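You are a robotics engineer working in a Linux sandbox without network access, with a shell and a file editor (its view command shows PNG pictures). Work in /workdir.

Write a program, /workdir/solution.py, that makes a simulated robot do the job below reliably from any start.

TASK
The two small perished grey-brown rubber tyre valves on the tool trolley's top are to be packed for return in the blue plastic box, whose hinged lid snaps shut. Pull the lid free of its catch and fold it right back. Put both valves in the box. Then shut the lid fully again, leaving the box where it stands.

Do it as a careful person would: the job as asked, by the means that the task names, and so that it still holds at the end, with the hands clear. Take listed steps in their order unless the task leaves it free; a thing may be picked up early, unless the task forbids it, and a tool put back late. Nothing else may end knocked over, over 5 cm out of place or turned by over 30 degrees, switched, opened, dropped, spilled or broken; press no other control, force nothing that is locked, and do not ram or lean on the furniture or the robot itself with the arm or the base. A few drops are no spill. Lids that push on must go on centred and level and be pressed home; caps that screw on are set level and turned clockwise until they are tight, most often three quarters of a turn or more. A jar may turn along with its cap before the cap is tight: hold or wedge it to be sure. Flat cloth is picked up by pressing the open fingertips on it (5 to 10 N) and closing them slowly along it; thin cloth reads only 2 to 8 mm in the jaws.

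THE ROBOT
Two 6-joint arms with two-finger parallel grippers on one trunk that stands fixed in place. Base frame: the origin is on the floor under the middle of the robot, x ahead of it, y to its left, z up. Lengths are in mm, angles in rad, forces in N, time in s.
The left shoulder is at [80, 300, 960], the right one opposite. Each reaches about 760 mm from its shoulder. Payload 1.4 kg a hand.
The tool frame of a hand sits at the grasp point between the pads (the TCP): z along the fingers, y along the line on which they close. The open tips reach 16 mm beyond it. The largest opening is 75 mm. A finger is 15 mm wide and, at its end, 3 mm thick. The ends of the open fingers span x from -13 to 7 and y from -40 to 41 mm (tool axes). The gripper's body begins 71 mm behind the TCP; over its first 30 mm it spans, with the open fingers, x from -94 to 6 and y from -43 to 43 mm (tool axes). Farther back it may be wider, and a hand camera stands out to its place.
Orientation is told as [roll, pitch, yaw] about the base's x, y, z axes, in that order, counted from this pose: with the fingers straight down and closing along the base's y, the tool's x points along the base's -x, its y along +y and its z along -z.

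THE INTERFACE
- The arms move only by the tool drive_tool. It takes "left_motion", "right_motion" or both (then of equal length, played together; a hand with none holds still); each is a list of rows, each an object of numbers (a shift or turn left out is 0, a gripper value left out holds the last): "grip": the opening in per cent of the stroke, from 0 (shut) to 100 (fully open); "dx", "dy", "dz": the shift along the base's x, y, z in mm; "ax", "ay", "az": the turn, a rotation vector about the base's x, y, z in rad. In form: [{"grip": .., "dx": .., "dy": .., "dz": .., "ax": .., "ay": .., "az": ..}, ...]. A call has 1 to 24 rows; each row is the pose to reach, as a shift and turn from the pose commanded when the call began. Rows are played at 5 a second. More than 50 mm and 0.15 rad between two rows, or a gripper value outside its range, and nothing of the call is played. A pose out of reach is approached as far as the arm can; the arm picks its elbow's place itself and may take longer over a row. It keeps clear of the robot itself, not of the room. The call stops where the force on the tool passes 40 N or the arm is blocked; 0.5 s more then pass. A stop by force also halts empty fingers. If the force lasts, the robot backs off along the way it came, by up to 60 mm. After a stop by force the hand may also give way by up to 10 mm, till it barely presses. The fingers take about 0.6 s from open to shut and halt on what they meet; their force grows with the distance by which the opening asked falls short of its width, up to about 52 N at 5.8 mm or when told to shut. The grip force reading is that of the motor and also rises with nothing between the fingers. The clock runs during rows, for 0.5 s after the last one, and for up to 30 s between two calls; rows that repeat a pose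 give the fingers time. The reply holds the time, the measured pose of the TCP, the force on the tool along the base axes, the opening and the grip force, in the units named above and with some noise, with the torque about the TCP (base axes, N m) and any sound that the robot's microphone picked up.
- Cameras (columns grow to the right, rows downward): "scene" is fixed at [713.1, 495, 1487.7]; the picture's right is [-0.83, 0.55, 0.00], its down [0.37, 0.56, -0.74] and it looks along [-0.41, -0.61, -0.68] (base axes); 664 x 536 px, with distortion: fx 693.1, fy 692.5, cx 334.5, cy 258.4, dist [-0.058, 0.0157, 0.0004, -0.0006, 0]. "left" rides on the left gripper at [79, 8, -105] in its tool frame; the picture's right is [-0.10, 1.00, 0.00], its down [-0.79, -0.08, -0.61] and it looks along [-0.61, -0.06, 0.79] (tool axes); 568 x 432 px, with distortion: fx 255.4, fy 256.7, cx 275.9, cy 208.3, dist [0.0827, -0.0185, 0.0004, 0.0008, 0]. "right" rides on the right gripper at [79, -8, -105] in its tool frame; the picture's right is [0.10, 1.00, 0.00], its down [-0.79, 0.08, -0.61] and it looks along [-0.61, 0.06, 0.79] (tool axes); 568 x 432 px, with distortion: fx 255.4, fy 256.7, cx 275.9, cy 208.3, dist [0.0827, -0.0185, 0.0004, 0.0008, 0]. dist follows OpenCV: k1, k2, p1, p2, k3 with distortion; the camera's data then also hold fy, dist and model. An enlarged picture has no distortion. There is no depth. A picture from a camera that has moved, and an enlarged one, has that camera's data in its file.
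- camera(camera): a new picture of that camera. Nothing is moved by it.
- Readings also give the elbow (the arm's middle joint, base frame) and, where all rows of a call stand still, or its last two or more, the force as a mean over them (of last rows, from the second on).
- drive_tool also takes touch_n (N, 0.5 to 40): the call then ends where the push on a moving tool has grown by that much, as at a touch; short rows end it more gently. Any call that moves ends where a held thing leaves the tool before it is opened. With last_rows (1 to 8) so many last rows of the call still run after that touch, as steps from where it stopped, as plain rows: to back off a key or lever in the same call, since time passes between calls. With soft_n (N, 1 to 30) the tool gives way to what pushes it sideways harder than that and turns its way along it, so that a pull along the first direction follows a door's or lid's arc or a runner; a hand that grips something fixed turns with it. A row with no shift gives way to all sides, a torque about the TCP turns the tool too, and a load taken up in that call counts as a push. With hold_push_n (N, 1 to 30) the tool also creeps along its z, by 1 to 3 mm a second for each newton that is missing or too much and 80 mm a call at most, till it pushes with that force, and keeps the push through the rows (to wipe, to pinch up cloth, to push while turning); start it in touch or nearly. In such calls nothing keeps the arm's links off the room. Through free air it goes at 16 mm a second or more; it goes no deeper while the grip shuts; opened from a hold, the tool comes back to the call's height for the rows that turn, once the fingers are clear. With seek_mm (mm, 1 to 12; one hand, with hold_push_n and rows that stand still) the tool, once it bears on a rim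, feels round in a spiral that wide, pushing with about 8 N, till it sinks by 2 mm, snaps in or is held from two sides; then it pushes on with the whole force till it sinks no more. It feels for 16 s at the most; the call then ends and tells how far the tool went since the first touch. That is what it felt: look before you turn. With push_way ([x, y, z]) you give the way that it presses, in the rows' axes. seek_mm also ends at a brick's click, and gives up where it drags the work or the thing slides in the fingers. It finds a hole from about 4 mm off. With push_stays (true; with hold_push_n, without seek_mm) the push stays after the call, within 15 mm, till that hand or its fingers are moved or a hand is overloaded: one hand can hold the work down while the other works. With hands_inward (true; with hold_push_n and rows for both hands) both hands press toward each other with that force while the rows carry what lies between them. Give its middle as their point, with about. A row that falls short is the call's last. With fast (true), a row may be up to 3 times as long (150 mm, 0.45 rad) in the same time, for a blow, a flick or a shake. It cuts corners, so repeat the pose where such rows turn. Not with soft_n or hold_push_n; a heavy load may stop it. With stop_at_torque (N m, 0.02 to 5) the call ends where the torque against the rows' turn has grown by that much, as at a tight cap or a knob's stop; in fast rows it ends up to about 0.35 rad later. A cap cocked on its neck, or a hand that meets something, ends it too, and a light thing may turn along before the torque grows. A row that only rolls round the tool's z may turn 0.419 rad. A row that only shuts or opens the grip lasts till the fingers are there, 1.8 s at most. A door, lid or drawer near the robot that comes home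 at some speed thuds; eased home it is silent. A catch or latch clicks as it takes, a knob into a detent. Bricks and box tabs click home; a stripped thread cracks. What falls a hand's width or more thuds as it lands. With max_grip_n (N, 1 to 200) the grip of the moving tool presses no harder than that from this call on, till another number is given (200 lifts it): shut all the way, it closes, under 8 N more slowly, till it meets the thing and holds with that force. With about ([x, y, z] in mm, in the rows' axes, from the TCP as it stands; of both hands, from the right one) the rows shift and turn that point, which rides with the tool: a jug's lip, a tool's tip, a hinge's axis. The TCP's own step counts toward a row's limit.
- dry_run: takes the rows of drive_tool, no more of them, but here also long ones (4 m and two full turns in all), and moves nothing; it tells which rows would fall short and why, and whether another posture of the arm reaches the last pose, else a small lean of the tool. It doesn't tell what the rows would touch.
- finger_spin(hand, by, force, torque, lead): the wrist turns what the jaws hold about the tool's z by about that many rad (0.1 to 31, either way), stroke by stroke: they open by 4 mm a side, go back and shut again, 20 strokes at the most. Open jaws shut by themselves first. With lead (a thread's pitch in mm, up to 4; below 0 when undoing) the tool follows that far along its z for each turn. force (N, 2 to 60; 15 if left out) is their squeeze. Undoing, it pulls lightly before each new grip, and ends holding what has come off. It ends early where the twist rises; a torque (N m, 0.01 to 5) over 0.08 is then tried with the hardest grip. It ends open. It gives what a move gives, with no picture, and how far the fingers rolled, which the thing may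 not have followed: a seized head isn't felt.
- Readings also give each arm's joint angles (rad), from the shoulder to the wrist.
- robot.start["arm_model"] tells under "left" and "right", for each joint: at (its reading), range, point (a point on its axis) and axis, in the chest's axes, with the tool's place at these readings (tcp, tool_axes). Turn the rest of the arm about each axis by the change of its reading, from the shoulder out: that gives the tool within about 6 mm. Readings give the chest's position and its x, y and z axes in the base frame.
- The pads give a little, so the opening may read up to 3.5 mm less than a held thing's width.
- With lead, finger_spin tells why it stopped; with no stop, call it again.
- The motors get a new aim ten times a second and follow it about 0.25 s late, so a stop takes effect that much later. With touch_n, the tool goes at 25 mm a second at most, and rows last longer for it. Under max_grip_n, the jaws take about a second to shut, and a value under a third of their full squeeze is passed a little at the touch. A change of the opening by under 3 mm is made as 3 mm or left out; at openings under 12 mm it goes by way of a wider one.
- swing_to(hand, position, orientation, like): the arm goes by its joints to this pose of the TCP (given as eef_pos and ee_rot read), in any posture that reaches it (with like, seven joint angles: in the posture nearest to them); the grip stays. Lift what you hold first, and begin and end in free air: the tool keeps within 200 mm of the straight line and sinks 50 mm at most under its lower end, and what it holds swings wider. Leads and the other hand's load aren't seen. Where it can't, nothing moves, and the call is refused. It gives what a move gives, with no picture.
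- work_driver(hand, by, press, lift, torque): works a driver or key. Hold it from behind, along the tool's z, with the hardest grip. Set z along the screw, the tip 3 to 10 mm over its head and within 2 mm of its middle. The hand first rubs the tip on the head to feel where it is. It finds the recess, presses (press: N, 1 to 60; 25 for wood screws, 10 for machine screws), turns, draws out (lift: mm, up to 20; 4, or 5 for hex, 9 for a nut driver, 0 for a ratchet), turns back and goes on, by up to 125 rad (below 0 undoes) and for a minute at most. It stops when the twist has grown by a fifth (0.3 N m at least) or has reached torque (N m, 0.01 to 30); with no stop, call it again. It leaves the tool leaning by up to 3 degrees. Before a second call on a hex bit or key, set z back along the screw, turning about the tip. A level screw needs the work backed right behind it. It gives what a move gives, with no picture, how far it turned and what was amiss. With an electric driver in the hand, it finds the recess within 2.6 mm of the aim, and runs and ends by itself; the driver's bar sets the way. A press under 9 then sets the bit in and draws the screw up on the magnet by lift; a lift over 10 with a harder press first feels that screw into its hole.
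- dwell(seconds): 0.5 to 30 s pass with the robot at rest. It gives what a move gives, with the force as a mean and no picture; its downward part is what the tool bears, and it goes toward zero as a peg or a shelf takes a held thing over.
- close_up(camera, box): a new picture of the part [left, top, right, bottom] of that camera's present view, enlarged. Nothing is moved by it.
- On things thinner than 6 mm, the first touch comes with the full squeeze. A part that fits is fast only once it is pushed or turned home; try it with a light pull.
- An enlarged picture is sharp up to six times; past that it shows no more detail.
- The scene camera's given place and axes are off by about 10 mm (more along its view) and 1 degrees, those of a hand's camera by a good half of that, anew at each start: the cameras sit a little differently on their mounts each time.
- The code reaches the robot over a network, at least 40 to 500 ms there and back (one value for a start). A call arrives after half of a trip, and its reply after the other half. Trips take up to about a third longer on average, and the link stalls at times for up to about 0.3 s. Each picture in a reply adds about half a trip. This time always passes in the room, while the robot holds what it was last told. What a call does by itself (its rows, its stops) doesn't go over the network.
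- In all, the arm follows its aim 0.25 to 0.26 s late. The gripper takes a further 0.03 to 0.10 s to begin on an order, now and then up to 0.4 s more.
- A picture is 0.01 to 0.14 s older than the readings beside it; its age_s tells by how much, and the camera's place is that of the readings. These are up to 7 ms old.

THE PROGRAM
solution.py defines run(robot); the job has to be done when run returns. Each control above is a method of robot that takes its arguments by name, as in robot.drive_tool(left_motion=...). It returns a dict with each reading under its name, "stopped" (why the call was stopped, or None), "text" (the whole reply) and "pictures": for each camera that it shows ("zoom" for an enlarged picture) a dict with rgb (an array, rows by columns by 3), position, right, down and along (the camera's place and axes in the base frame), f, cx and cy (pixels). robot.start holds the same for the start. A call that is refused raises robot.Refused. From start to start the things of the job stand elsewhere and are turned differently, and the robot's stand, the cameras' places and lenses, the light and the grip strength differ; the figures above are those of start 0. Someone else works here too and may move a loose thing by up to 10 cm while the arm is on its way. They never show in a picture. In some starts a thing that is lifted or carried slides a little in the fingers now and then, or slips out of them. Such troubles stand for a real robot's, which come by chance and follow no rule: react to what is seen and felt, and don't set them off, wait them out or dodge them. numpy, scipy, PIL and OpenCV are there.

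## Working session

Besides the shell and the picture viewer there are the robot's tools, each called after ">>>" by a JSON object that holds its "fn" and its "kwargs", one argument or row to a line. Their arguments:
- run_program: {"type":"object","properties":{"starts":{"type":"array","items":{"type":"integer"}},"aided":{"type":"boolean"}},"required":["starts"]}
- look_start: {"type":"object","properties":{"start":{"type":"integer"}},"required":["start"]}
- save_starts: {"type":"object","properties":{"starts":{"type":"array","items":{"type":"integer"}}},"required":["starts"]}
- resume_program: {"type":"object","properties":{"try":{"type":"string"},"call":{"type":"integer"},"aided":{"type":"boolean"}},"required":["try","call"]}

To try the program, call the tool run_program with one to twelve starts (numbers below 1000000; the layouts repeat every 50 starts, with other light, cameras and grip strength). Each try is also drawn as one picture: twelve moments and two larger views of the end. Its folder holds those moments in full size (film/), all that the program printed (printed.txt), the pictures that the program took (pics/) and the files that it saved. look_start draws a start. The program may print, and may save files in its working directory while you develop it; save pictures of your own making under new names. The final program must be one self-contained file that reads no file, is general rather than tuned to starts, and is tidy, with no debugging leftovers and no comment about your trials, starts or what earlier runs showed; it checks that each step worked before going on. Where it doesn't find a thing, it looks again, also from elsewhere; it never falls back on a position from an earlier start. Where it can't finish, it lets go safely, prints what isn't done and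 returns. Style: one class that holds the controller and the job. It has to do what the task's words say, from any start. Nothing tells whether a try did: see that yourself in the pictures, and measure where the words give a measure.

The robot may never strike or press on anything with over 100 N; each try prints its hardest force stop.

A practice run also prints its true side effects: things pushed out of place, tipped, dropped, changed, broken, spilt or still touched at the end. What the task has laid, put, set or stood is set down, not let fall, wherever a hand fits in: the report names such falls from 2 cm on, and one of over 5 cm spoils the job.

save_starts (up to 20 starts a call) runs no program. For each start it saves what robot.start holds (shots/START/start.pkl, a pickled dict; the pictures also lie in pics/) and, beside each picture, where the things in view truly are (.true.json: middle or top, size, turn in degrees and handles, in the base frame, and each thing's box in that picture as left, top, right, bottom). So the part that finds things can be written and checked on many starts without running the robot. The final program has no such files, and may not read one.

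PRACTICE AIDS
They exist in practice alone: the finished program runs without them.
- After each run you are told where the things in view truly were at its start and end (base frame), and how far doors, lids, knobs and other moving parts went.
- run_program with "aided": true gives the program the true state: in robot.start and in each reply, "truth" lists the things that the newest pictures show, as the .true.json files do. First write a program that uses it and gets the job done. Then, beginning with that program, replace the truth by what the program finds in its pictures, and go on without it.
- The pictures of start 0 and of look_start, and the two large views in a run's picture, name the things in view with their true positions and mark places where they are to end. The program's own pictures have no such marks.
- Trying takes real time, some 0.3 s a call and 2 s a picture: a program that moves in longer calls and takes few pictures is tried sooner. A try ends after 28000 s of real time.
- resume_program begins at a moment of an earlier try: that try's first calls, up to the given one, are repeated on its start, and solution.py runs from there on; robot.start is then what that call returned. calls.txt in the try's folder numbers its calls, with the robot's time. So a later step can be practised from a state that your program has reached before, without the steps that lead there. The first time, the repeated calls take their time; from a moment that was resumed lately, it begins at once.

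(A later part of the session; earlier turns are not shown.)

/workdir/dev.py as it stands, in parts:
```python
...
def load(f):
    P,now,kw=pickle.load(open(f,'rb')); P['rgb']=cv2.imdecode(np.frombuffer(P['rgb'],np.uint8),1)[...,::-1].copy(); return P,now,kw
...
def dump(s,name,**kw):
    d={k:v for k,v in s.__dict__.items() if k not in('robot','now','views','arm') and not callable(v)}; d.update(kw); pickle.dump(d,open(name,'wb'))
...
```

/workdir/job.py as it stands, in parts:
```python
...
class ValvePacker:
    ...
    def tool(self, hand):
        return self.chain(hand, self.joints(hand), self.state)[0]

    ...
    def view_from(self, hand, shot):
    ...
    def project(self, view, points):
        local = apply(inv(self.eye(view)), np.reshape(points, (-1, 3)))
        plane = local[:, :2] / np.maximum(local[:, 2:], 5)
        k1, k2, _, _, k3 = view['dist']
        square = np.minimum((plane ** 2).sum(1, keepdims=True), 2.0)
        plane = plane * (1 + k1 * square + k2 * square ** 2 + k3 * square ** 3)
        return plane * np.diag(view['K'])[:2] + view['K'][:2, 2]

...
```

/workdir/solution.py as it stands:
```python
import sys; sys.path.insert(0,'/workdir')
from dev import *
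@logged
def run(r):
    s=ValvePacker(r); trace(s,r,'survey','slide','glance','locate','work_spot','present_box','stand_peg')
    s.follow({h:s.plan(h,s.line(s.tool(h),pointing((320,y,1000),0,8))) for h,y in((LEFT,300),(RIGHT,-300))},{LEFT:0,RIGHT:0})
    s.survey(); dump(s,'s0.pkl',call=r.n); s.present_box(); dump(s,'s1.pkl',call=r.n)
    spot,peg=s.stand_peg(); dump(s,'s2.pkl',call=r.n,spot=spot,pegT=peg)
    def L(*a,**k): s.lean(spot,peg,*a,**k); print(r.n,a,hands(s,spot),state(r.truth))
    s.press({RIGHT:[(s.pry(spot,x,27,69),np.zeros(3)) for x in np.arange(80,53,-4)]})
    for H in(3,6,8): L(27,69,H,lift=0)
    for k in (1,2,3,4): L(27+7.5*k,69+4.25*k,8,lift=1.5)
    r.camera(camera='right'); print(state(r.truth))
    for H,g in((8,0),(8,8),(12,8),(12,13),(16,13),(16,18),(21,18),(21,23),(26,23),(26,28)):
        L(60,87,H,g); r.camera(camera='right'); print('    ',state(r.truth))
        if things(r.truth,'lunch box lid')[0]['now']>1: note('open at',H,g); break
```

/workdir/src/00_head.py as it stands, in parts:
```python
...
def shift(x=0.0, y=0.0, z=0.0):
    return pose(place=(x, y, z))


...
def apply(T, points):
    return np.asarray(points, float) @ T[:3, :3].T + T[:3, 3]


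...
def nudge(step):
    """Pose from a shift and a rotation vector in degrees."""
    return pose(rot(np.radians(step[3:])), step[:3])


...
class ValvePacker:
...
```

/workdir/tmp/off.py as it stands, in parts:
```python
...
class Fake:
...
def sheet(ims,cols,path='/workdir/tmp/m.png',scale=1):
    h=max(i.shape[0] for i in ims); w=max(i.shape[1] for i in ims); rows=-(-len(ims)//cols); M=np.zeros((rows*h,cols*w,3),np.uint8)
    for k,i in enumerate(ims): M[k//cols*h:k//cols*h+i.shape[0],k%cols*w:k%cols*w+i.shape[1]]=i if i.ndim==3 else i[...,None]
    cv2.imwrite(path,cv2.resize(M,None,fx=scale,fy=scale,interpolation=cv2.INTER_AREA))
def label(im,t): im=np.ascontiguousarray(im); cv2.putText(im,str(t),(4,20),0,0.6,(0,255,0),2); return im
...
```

```bash
cd /workdir; python - <<'E'
import json,glob
for n in (0,7,25):
    f=glob.glob(f'shots/{n}/pics/*left.true.json')+glob.glob(f'shots/{n}/pics/*scene.true.json')
    for g in f[:2]:
        d=json.load(open(g)); d=d if isinstance(d,list) else d.get('things',d)
        l=[t for t in d if 'lid' in t['name']]
        if l: print(n,l); break
E
ls runs/031_start25 runs/032_start25 | tr '\n' ' '; tail -n +3 runs/031_start25/solution.py | cut -c1-220; tail -n +6 runs/032_start25/solution.py | cut -c1-220; tail -30 runs/032_start25/printed.txt | cut -c1-220
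```

```text
0 [{'name': 'lunch box lid', 'centre': [470.0, 136.0, 837.0], 'handles': [[473.0, 67.0, 820.0]], 'moves': 'turns', 'axis': [-1.0, -0.04, 0.0], 'pivot': [467.0, 210.0, 814.0], 'now': -0.0, 'shut_open': [0.0, 105.0], 'box': [-25, 132, 176, 340]}]
7 [{'name': 'lunch box lid', 'centre': [478.0, 205.0, 837.0], 'handles': [[545.0, 191.0, 820.0]], 'moves': 'turns', 'axis': [-0.21, -0.98, 0.0], 'pivot': [406.0, 221.0, 814.0], 'now': -0.0, 'shut_open': [0.0, 105.0], 'box': [33, 165, 307, 329]}]
25 [{'name': 'lunch box lid', 'centre': [460.0, 167.0, 837.0], 'handles': [[437.0, 102.0, 820.0]], 'moves': 'turns', 'axis': [-0.94, 0.34, 0.0], 'pivot': [485.0, 237.0, 814.0], 'now': -0.0, 'shut_open': [0.0, 105.0], 'box': [-10, 98, 227, 316]}]
runs/031_start25: calls.txt film film.png log.pkl pics printed.txt r4.pkl r4.png r5.pkl r5.png solution.py  runs/032_start25: calls.txt film film.png log.pkl o12.pkl o12.png o16.pkl o16.png o8.pkl o8.png pics printed.txt solution.py def run(robot):
    s=Lab2(robot); h='left'; g='right'; B,C,s.off=pickle.load(open('/workdir/tmp/state25.pkl','rb'))
    log=pickle.load(open('/workdir/runs/028_start25/log.pkl','rb'))
    for l in log: s.aim[l[0]]=l[2]
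    P0=tr(0,0,-2)@s.tool(h); pp=app(P0,TIP); n=C[:3,0]; up=np.array([0,0,1.])
    peg=lambda P,Hh:(P0,[(pp,Hh*n-P*up)])
    s.act({h:[peg(P,0) for P in(0,5,10,15,20,25)]},tag='peg')
    tip=lambda:app(inv(C)@s.tool(g),[2,-s.gap(g)/2,16])
    def work(x,z,th,Hh,V,gp=0):
        T=C@wallpose([x,0,z],0,th,90,(2,-gp/2,16)); return T,[(app(T,[2,-gp/2,16]),-Hh*n+V*up)]
    s.go(g,work(78,25,70,0,0)[0],gap=0,tol=1.2,tag='near')
    s.act({g:[work(x,25,70,0,0) for x in(74,70,66,62,58)]},tag='in'); print(tip())
    for Hh in(3,6,8): s.act({g:[work(tip()[0],25,70,Hh,0)]},hold=1,tag='H'); print(tip())
    s.pic(g,'r4'); s.status()
    for k in range(1,5):
        s.act({g:[work(tip()[0]-1,25+30*k/4,70+16*k/4,8,1.5)]},hold=1,tag='lift'); print(tip())
    s.act({g:[work(tip()[0],55,86,8,1.5)]},hold=1,tag='lift'); print(tip())
    s.pic(g,'r5'); s.status()
    s.save('/workdir/tmp/s25b.pkl',C=C,P0=P0)
    peg=lambda P,Hh:(P0,[(pp,Hh*n-P*up)])
    tip=lambda:app(inv(C)@s.tool(g),[2,-s.gap(g)/2,16])
    def work(x,z,th,Hh,V,gp=0):
        T=C@wallpose([x,0,z],0,th,90,(2,-gp/2,16)); return T,[(app(T,[2,-gp/2,16]),-Hh*n+V*up)]
    gp=0
    for Hh,gn in((8,8),(12,12),(12,16),(16,20),(20,24),(25,28)):
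        for k in range(2): r=s.act({g:[work(tip()[0],60,87,Hh,1.,gp)],h:[peg(25,.4*Hh)]},hold=1,tag='H' if k else None)
        gp=gn; r=s.act({g:[work(tip()[0],60,87,Hh,1.,gp)]},gap=gp,hold=3,tag='open'); print(Hh,gp,tip(),[l for l in r['text'].split('\n') if 'sound' in l or 'click' in l])
        s.pic(g,'o%d'%gp); s.status()
        if s.thing('lunch box lid')[0]['now']>1: break
    s.save('/workdir/tmp/s25c.pkl',C=C,P0=P0)
  [2] H r off [ 1.9 -0.6  4.2] [ 0.5 -0.6 -0.1] F [-7.1, -10.5, 3.4] gap 0.0 43.8
  [2] H l off [-0.1 -2.1 -0. ] [-0.   0.4  0.1] F [1.0, 1.6, 24.7] gap 43.7 0.0
  [3] open r off [ 2.3 -1.1  1.2] [ 0.3 -0.4 -0.1] F [0.8, -6.8, -5.1] gap 8.1 0.8
8 8 [56.27  2.5  61.32] []
      BOX [([465.0, 176.0, 805.0], -19.0, 11)] LID [(-0.0, [[444.0, 115.0, 848.0]])]
  [6] H r off [ 3.4 -1.   3.3] [ 0.6 -0.4 -0.6] F [-0.3, -10.2, -3.8] gap 8.1 0.1
  [6] H l off [-0.2 -2.  -0.3] [-0.1  0.8  0.6] F [2.8, 3.9, 26.3] gap 43.7 0.0
  [7] open r off [ 3.4 -1.1  5.8] [ 0.7 -0.6 -0.5] F [0.7, -9.3, -4.5] gap 10.9 0.0
12 12 [55.14  3.59 66.65] []
      BOX [([466.0, 176.0, 808.0], -19.0, 13)] LID [(0.1, [[446.0, 116.0, 853.0]])]
  [10] H r off [ 3.5 -1.5  5. ] [ 0.8 -0.5 -0.7] F [-0.8, -11.1, 1.6] gap 11.2 0.0
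  [10] H l off [-0.4 -2.1 -0. ] [-0.2  0.9  0.7] F [1.4, 2.4, 25.3] gap 43.7 0.1
  [11] open r off [ 3.8 -1.   8.6] [ 0.8 -1.  -0.7] F [1.5, -8.8, -4.9] gap 16.1 0.3
12 16 [54.75  4.01 68.91] []
      BOX [([466.0, 176.0, 809.0], -18.0, 15)] LID [(2.6, [[448.0, 118.0, 862.0]])]
```

```bash
cd /workdir/tmp; cat cal.py; echo; cat cal2.py
```

```text
from off import *
from scipy.optimize import least_squares
def observations(d):
    f=d+'/obs.pkl'
    if os.path.exists(f): return ValvePacker(start_of(d)),pickle.load(open(f,'rb'))
    s,V=views_of(d); O=[]; st=pickle.load(open(d+'/s0.pkl','rb'))['state'] if os.path.exists(d+'/s0.pkl') else pickle.load(open('states.pkl','rb'))[d]
    for v in V:
        ts=true_spot(v['truth']); 
        if ts is None or things(v['truth'],'lunch box')[0]['tilt']: continue
        lid=([t['now'] for t in things(v['truth'],'lunch box lid')]+[0])[0]
        s.state=st.copy(); s.suppose(ts,(30,30,10)); s.spread[:30,:30]=np.diag(np.r_[ARM_DOUBT,ARM_DOUBT]**2)*9
        if s.explain(v,lid,learn=False)>.93 and v['close']>.7:
            rel=inv(s.eye(v))@v['box']; x,C,m=s.fit(v,v['edge'],lambda x:nudge(x)@rel,np.diag([30,30,30,10,10,10.])**2,lid)
            O.append(dict(hand=v['hand'],joints=v['joints'],mount=v['mount'],rel=nudge(x)@rel,C=C,ts=ts,n=v['file'][-10:-4]))
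    pickle.dump(O,open(f,'wb')); return s,O
def solve(s,O,h,doubt,extra=None,ne=0,ed=1):
    O=[o for o in O if o['hand']==h]
    def res(x,show=False):
        st=np.zeros(36); st[ARM[h]]=x[:15]; R=[]
        for o in O:
            v=dict(o); 
            if extra: v['joints']=o['joints']+extra(s,h,o['joints'],x[15:])
            B=s.eye(v,st)@o['rel']; e=nudge_of(o['rel']@inv(inv(s.eye(v,st))@flat(o['ts'])))
            R.append(np.linalg.solve(np.linalg.cholesky(o['C']+np.diag([2,2,1.5,.3,.3,.4])**2),e))
            if show: print('  ',o['n'],nudge_of(inv(shift(*o['ts'][:2],MAT))@B@turn('z',-o['ts'][2])),np.degrees(o['joints']).round())
        return np.r_[np.ravel(R),x[:15]/doubt,x[15:]/ed]
    r=least_squares(res,np.zeros(15+ne)); return r,res,len(O)
if __name__=='__main__':
    s,O=observations(sys.argv[1])
    for h in(LEFT,RIGHT):
        for k in(1,10):
            r,res,n=solve(s,O,h,ARM_DOUBT*k); print(h,k,n,'chi2/dof %.2f'%(2*r.cost/6/n),r.x)
        if h==LEFT: res(r.x,True)

from cal import *
def fitm(s,O,h,model,ne,ed,show=False):
    O=[o for o in O if o['hand']==h]; arm=s.arm[h]
    def res(x,show=False):
        R=[]
        for o in O:
            E=model(s,h,o['joints'],x)@o['mount']@nudge(x[9:15]); e=nudge_of(o['rel']@inv(inv(E)@flat(o['ts'])))
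            R.append(np.linalg.solve(np.linalg.cholesky(o['C']+np.diag([2,2,1.5,.3,.3,.4])**2),e))
            if show: print('  ',o['n'],nudge_of(inv(shift(*o['ts'][:2],MAT))@E@o['rel']@turn('z',-o['ts'][2])),np.degrees(o['joints']).round())
        return np.r_[np.ravel(R),x[:15]/ARM_DOUBT/1.5,x[15:]/ed]
    r=least_squares(res,np.zeros(15+ne))
    if show: res(r.x,True)
    return 2*r.cost/6/len(O),r.x
def st(h,x): z=np.zeros(36); z[ARM[h]]=x[:15]; return z
def base(s,h,q,x): return s.chain(h,q,st(h,x))[0]
def gain(s,h,q,x): return s.chain(h,q+(q-s.arm[h]['at'])*x[15:]/100,st(h,x))[0]
def grav(s,h,q,x):
    T,P,A=s.chain(h,q); com=apply(T,(-35,0,-110)); g=np.array([0,0,-1.])
    tau=np.cross(A,com-P)@g; tau[1:3]+=np.cross(A[1:3],P[3]-P[1:3])@g*.8
    return s.chain(h,q+np.radians(x[15:])*tau/[1,700,500,80,80,80],st(h,x))[0]
def attcp(s,h,q,x):
    T=s.chain(h,q)[0]; U=s.chain(h,q+np.radians(x[:6]))[0]; U[:3,3]=T[:3,3]+x[6:9]; return U
def scale(s,h,q,x):
    T=base(s,h,q,x); T[:3,3]+=x[15:].reshape(3,3)@(T[:3,3]-s.arm[h]['tool'][:3,3])/100; return T
M=dict(base=(base,0,1),gain=(gain,6,5),grav=(grav,6,4),attcp=(attcp,0,1),scale=(scale,9,5))
if __name__=='__main__':
  for d in sys.argv[1:]:
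    s,O=observations(d)
    for h in(LEFT,RIGHT):
        R={k:fitm(s,O,h,*m) for k,m in M.items()}; print(d[-8:],h,{k:round(float(v[0]),2) for k,v in R.items()},'wrist %.1f'%R['base'][1][3])
        if '042' in d and h==LEFT:
            for k in R: print('   ',k,R[k][1])
```

View /workdir/tmp/m.png

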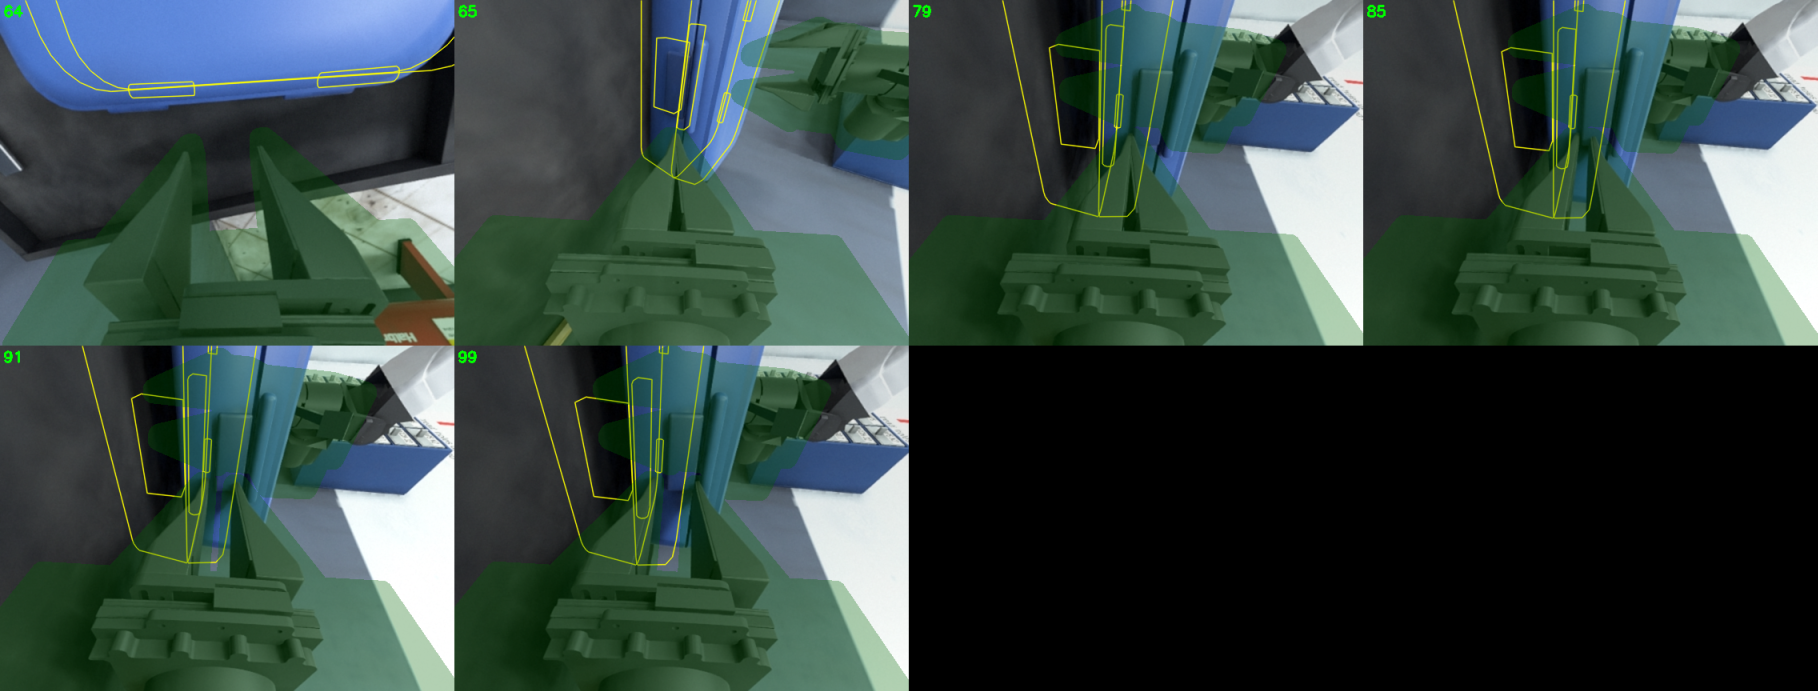

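```bash
cd /workdir/tmp; cat > f1.py <<'E'
from off import *
ims=[]
for n in (0,2,5,7,9,12,20,25):
    s=ValvePacker(Fake(n))
    for h in (LEFT,RIGHT):
        v=s.view_from(h,s.now['pictures'][h]); im=v['rgb'][...,::-1].copy()
        for u in s.project(v,apply(s.tool(h),[(7,38.5,16),(7,-38.5,16)])): cv2.circle(im,np.round(u).astype(int).tolist(),3,(0,255,255),1)
        ims.append(label(im[110:400,110:460],'%d %s'%(n,h)))
sheet(ims,4)
E
python f1.py
```

```text
(no output)
```

View /workdir/tmp/m.png

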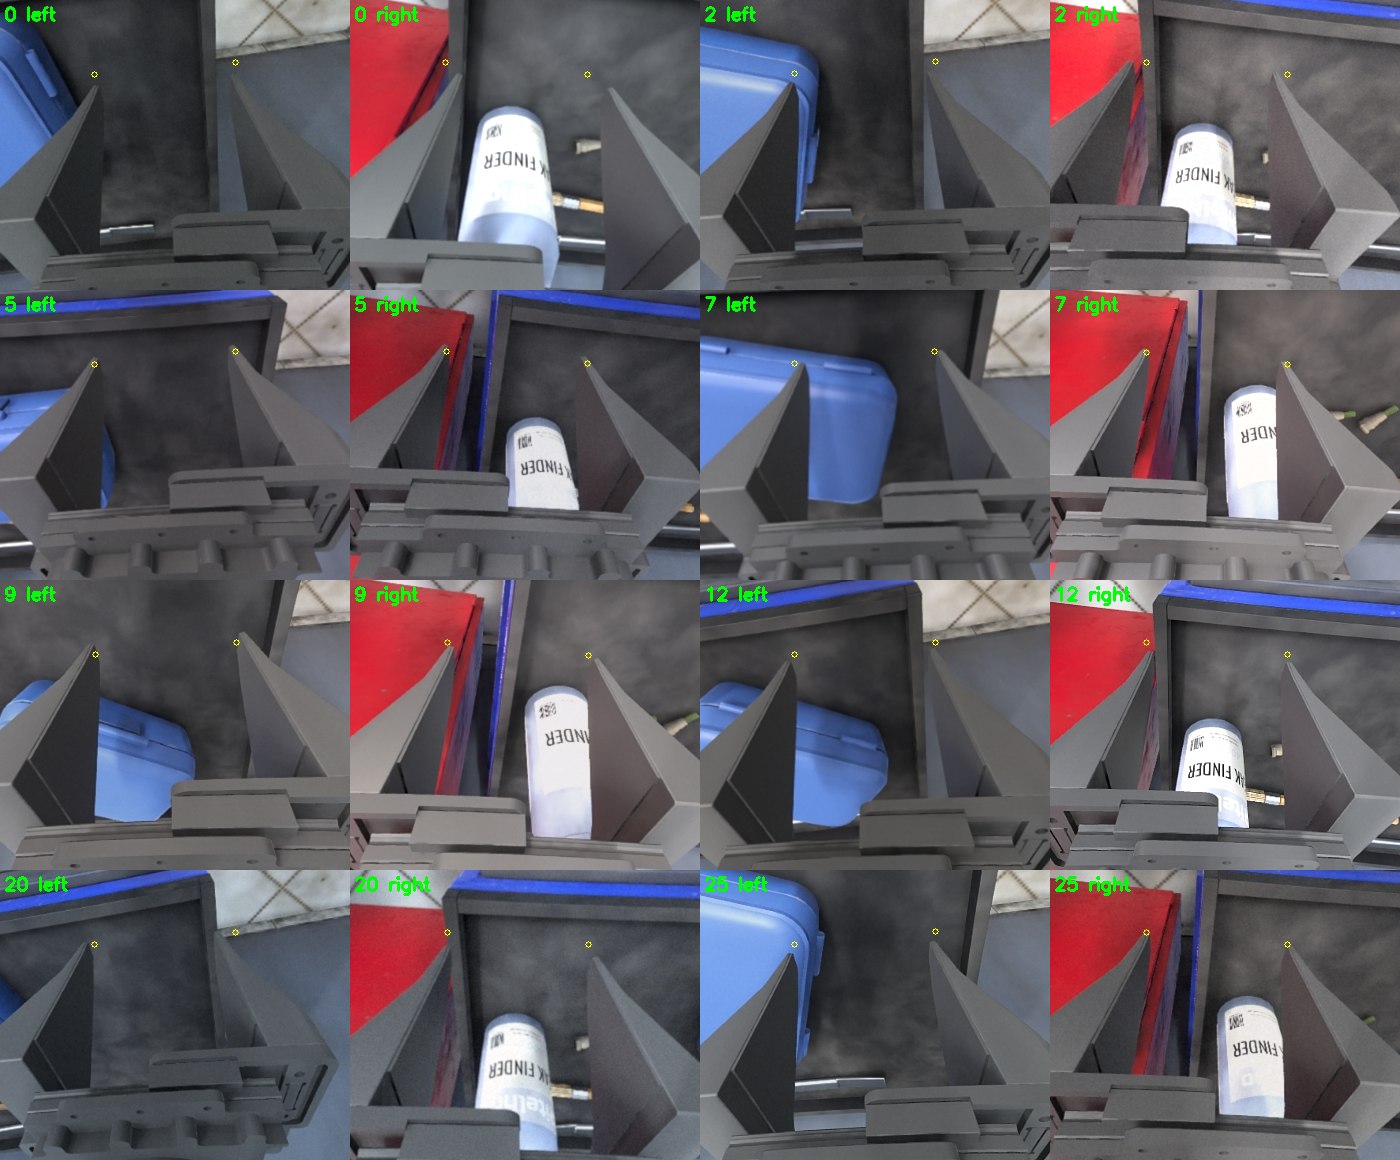

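```bash
cd /workdir/tmp; cat > f1.py <<'E'
from off import *
ims=[]
for n,h in ((7,RIGHT),(5,LEFT)):
    s=ValvePacker(Fake(n))
    v=s.view_from(h,s.now['pictures'][h]); im=v['rgb'][...,::-1].copy()
    im=(255*(im/255.)**.6).astype(np.uint8); k=2
    im=cv2.resize(im,None,fx=k,fy=k,interpolation=cv2.INTER_CUBIC)
    for sg in(1,-1):
      for a,b in (((7,37.5,16),(7,37.5,-58)),((-4,37.5,16),(-50,37.5,-29)),((7,40.5,16),(7,67.5,-58))):
        u=s.project(v,apply(s.tool(h),np.linspace(a,b,14)*[1,sg,1]))
        for p in u: cv2.circle(im,np.round((p+.5)*k-.5).astype(int).tolist(),1,(0,255,255),-1)
    ims.append(label(im[140*k:400*k,70*k:500*k],'%d %s'%(n,h)))
sheet(ims,2)
E
python f1.py
```

```text
(no output)
```

View /workdir/tmp/m.png

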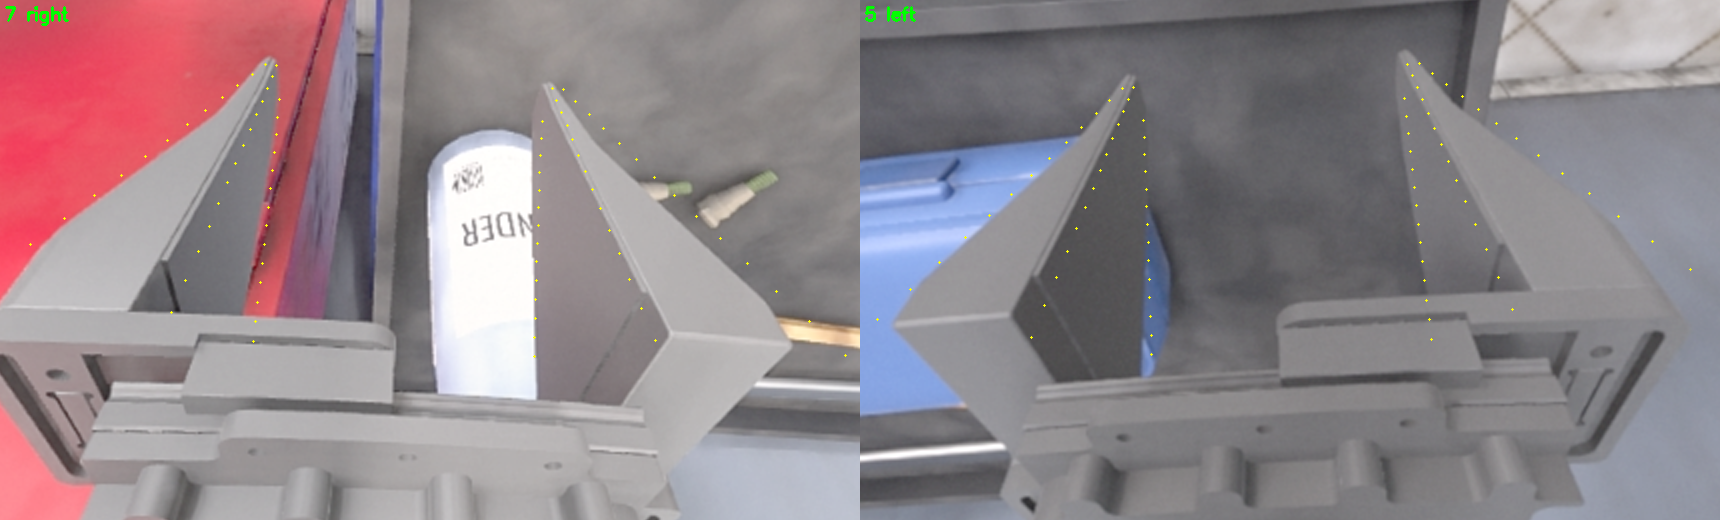

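```bash
cd /workdir/tmp; cat > f2.py <<'E'
from off import *
from scipy.optimize import minimize
starts=sorted(int(d) for d in os.listdir('/workdir/shots')); 
V=[]
for n in starts:
    s=ValvePacker(Fake(n))
    for h in(LEFT,RIGHT):
        P=s.now['pictures'][h]; v=s.view_from(h,P); v['n']=n; v['log']=np.log(P['rgb'].astype(np.float32)+20); v['b']={}; V.append(v)
def proj(v,X):
    p=X[...,:2]/X[...,2:]; q=(p**2).sum(-1,keepdims=True); k1,k2=v['dist'][:2]
    return p*(1+k1*q+k2*q*q)*np.diag(v['K'])[:2]+v['K'][:2,2]
def pts(E,n):
    P=np.linspace(E[:,0],E[:,1],n,axis=1); return np.concatenate([P,P*[1,-1,1]])
def score(v,L,blur):
    """L: (...,lines,n,3) in camera frame"""
    if blur not in v['b']: v['b'][blur]=cv2.GaussianBlur(v['log'],(0,0),blur)
    u=proj(v,L); d=u[...,-1:,:]-u[...,:1,:]; nrm=d[...,::-1]*[1,-1]/norm(d,axis=-1,keepdims=True)*blur*1.1
    def S(w): 
        sh=w.shape[:-1]; w=w.reshape(-1,2)[:,::-1].T
        return np.stack([ndimage.map_coordinates(v['b'][blur][...,c],w,order=1,mode='nearest') for c in range(3)],-1).reshape(*sh,3)
    return np.sqrt(norm(S(u+nrm)-S(u-nrm),axis=-1)+1e-3).clip(0,None).mean((-1,-2))
TIP=np.array([7,0,16.])
def cam(v,x):  # tool -> camera
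    M=inv(v['mount']); c=apply(M,TIP); return shift(*c)@nudge(x)@shift(*-c)@M
def fitv(v,E,x0=None):
    if x0 is None:
        G=np.stack(np.meshgrid(np.arange(-16,16.1,1.6),np.arange(-16,16.1,1.6),np.arange(-24,24.1,3)),-1).reshape(-1,3)
        sc=score(v,apply(inv(v['mount']),pts(E,7))+G[:,None,None],2.0); x0=np.r_[G[sc.argmax()],0,0,0]
    for blur in(2.0,1.0):
        r=minimize(lambda x:-score(v,apply(cam(v,x),pts(E,16)),blur)+.001*(x[3:]**2).sum()/.6**2,x0,method='BFGS',options=dict(eps=.02,gtol=1e-4,maxiter=40)); x0=r.x
    return x0,-r.fun
def show(E,X,idx,k=1):
    ims=[]
    for i in idx:
        v=V[i]; im=cv2.resize((255*(v['rgb'][...,::-1]/255.)**.6).astype(np.uint8),None,fx=k,fy=k,interpolation=cv2.INTER_CUBIC)
        for p in proj(v,apply(cam(v,X[i]),pts(E,8))).reshape(-1,2): cv2.circle(im,np.round((p+.5)*k-.5).astype(int).tolist(),1,(0,255,255),-1)
        ims.append(label(im[150*k:360*k,90*k:480*k],'%d %s'%(v['n'],v['hand'][0])))
    return ims
if __name__=='__main__':
    print(len(V))
    E=np.array([[(-6,37.5,14),(-36,37.5,-16)],[(7.3,37.5,14),(11,37.5,-38)],[(7,40,14),(8,44,-10)],[(9,47,-20),(12,60,-46)]],float)
    X=np.array([fitv(v,E)[0] for v in V])
    free=[(0,0,0),(0,1,0),(1,0,0),(1,1,0),(2,0,1),(2,1,1),(3,0,1),(3,1,1),(3,0,0),(3,1,0)]
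    for it in range(4):
        def mk(p):
            F=E.copy()
            for k,f in enumerate(free): F[f]+=p[k]
            return F
        for blur in (2.0,1.0):
            r=minimize(lambda p:-np.mean([score(v,apply(cam(v,x),pts(mk(p),16)),blur) for v,x in zip(V,X)])+1e-4*(p**2).sum(),np.zeros(len(free)),method='BFGS',options=dict(eps=.02,gtol=1e-4,maxiter=25)); E=mk(r.x)
        R=[fitv(v,E) for v in V]; X=np.array([r[0] for r in R]); print(it,'score %.3f min %.3f'%(np.mean([r[1] for r in R]),min(r[1] for r in R)),'mean',X.mean(0),'sd',X.std(0)); 
    print(E.round(1).tolist()); pickle.dump((E,X),open('fing.pkl','wb'))
    order=np.argsort([r[1] for r in R]); sheet(show(E,X,list(order[:8])+list(np.argsort(-norm(X[:,:3],axis=1))[:8])),4)
E
time python f2.py
```

```text
60
0 score 0.604 min 0.490 mean [-0.4  3.6 -4.5  1.2 -0.1 -0.1] sd [3.9 3.6 7.8 0.4 0.5 0.4]
1 score 0.609 min 0.494 mean [-0.4  3.8 -4.6  1.  -0.1 -0.1] sd [3.9 3.5 7.7 0.4 0.5 0.4]
2 score 0.610 min 0.497 mean [-0.4  4.  -4.7  0.8 -0.1 -0.1] sd [3.9 3.5 7.8 0.4 0.5 0.4]
3 score 0.611 min 0.497 mean [-0.4  4.2 -4.9  0.6 -0.1 -0.1] sd [3.9 3.5 7.8 0.4 0.5 0.4]
[[[-13.1, 37.5, 14.0], [-32.6, 37.5, -16.0]], [[5.1, 37.5, 14.0], [11.1, 37.5, -38.0]], [[7.0, 40.7, 14.0], [8.0, 44.6, -10.0]], [[9.0, 48.3, -20.0], [10.5, 57.8, -46.0]]]
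real	1m41.179s
user	1m39.537s
sys	0m1.764s
```

View /workdir/tmp/m.png

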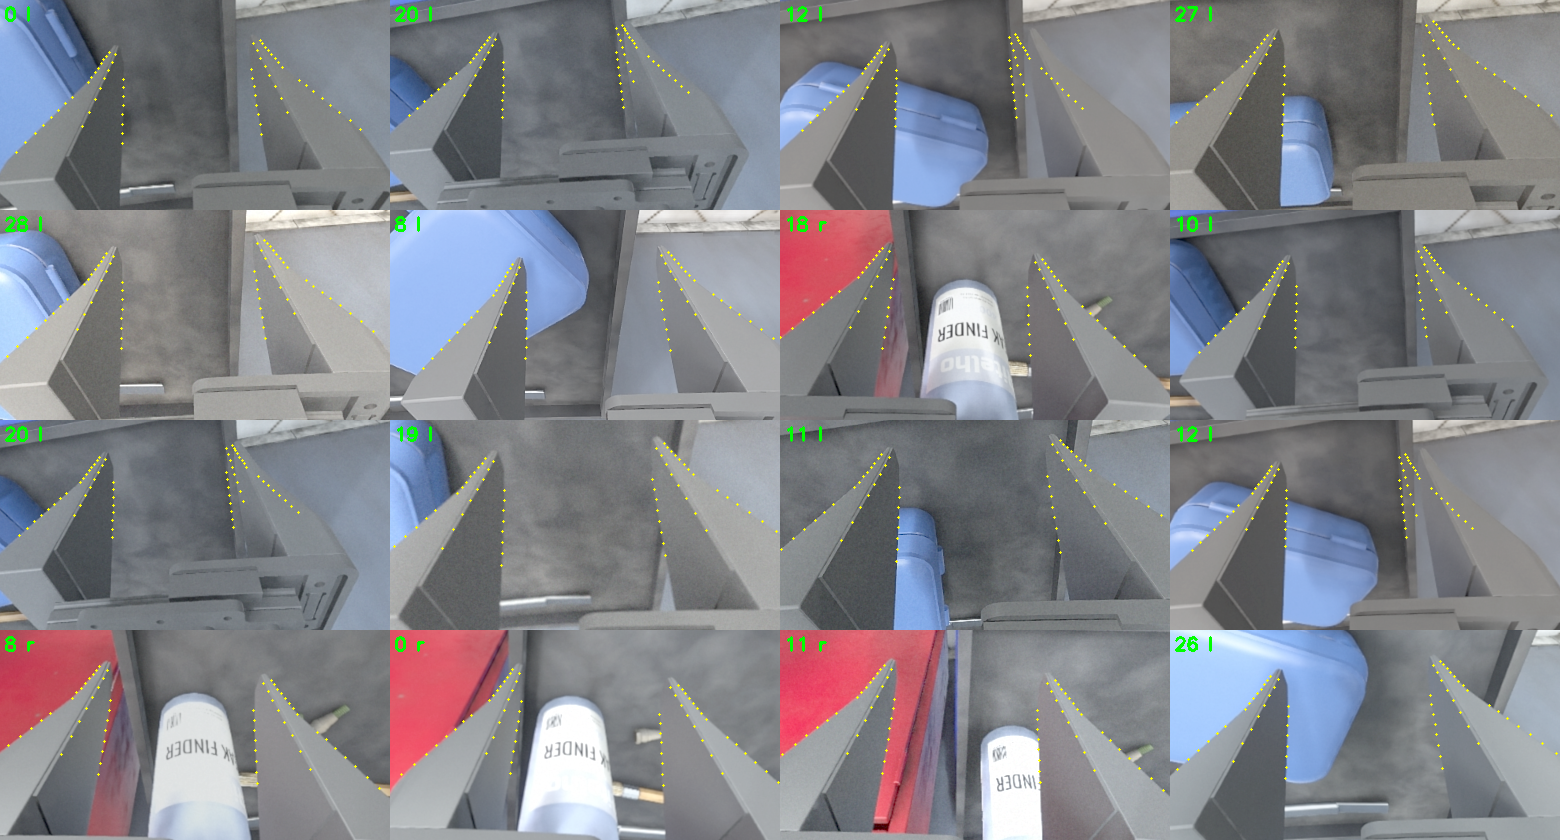

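```bash
cd /workdir/tmp; cat > f3.py <<'E'
from f2 import *
E,X=pickle.load(open('fing.pkl','rb'))
# absorb mean into the model, with free y as well
keep=[i for i,v in enumerate(V) if not (v['hand']==LEFT and v['n'] in(12,20))]
V2=[V[i] for i in keep]; X=X[keep]
from scipy.optimize import least_squares
Xz=X-X.mean(0)
tgt=[proj(v,apply(cam(v,x),pts(E,3))) for v,x in zip(V2,X)]
def res(p):
    F=E+p.reshape(E.shape); return np.r_[np.ravel([proj(v,apply(cam(v,x),pts(F,3)))-t for v,x,t in zip(V2,Xz,tgt)]),p*.3]
r=least_squares(res,np.zeros(E.size)); E=E+r.x.reshape(E.shape); print('rms',np.sqrt(np.mean(r.fun**2))); X=Xz
free=[(l,e,a) for l in range(4) for e in(0,1) for a in ((0,1))]
for it in range(3):
    X=np.array([fitv(v,E,x)[0] for v,x in zip(V2,X)]); print(X.mean(0),X.std(0)); X-=X.mean(0)
    def mk(p):
        F=E.copy()
        for k,f in enumerate(free): F[f]+=p[k]
        return F
    r=minimize(lambda p:-np.mean([score(v,apply(cam(v,x),pts(mk(p),16)),1.0) for v,x in zip(V2,X)])+3e-4*(p**2).sum(),np.zeros(len(free)),method='BFGS',options=dict(eps=.02,gtol=1e-4,maxiter=25)); E=mk(r.x); print(r.fun)
print(E.round(1).tolist()); pickle.dump((E,X),open('fing2.pkl','wb'))
E
time python f3.py
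```

```text
rms 0.2193072545006867
[-0.1 -0.1 -0.   0.1 -0.1 -0.1] [3.4 3.5 6.6 0.3 0.5 0.3]
-0.6180699993409934
[-0.1  0.1 -0.1 -0.  -0.1 -0.1] [3.5 3.5 6.6 0.3 0.5 0.3]
-0.6188343481286617
[-0.1  0.  -0.1 -0.  -0.1 -0.1] [3.5 3.5 6.7 0.3 0.4 0.4]
-0.6193379965475672
[[[-13.0, 37.3, 6.7], [-32.4, 37.3, -23.1]], [[5.7, 37.3, 6.4], [10.3, 37.6, -45.6]], [[6.8, 41.1, 6.5], [8.7, 44.0, -17.5]], [[9.2, 48.0, -27.6], [10.9, 56.8, -53.4]]]
real	0m39.921s
user	0m40.228s
sys	0m0.484s
```

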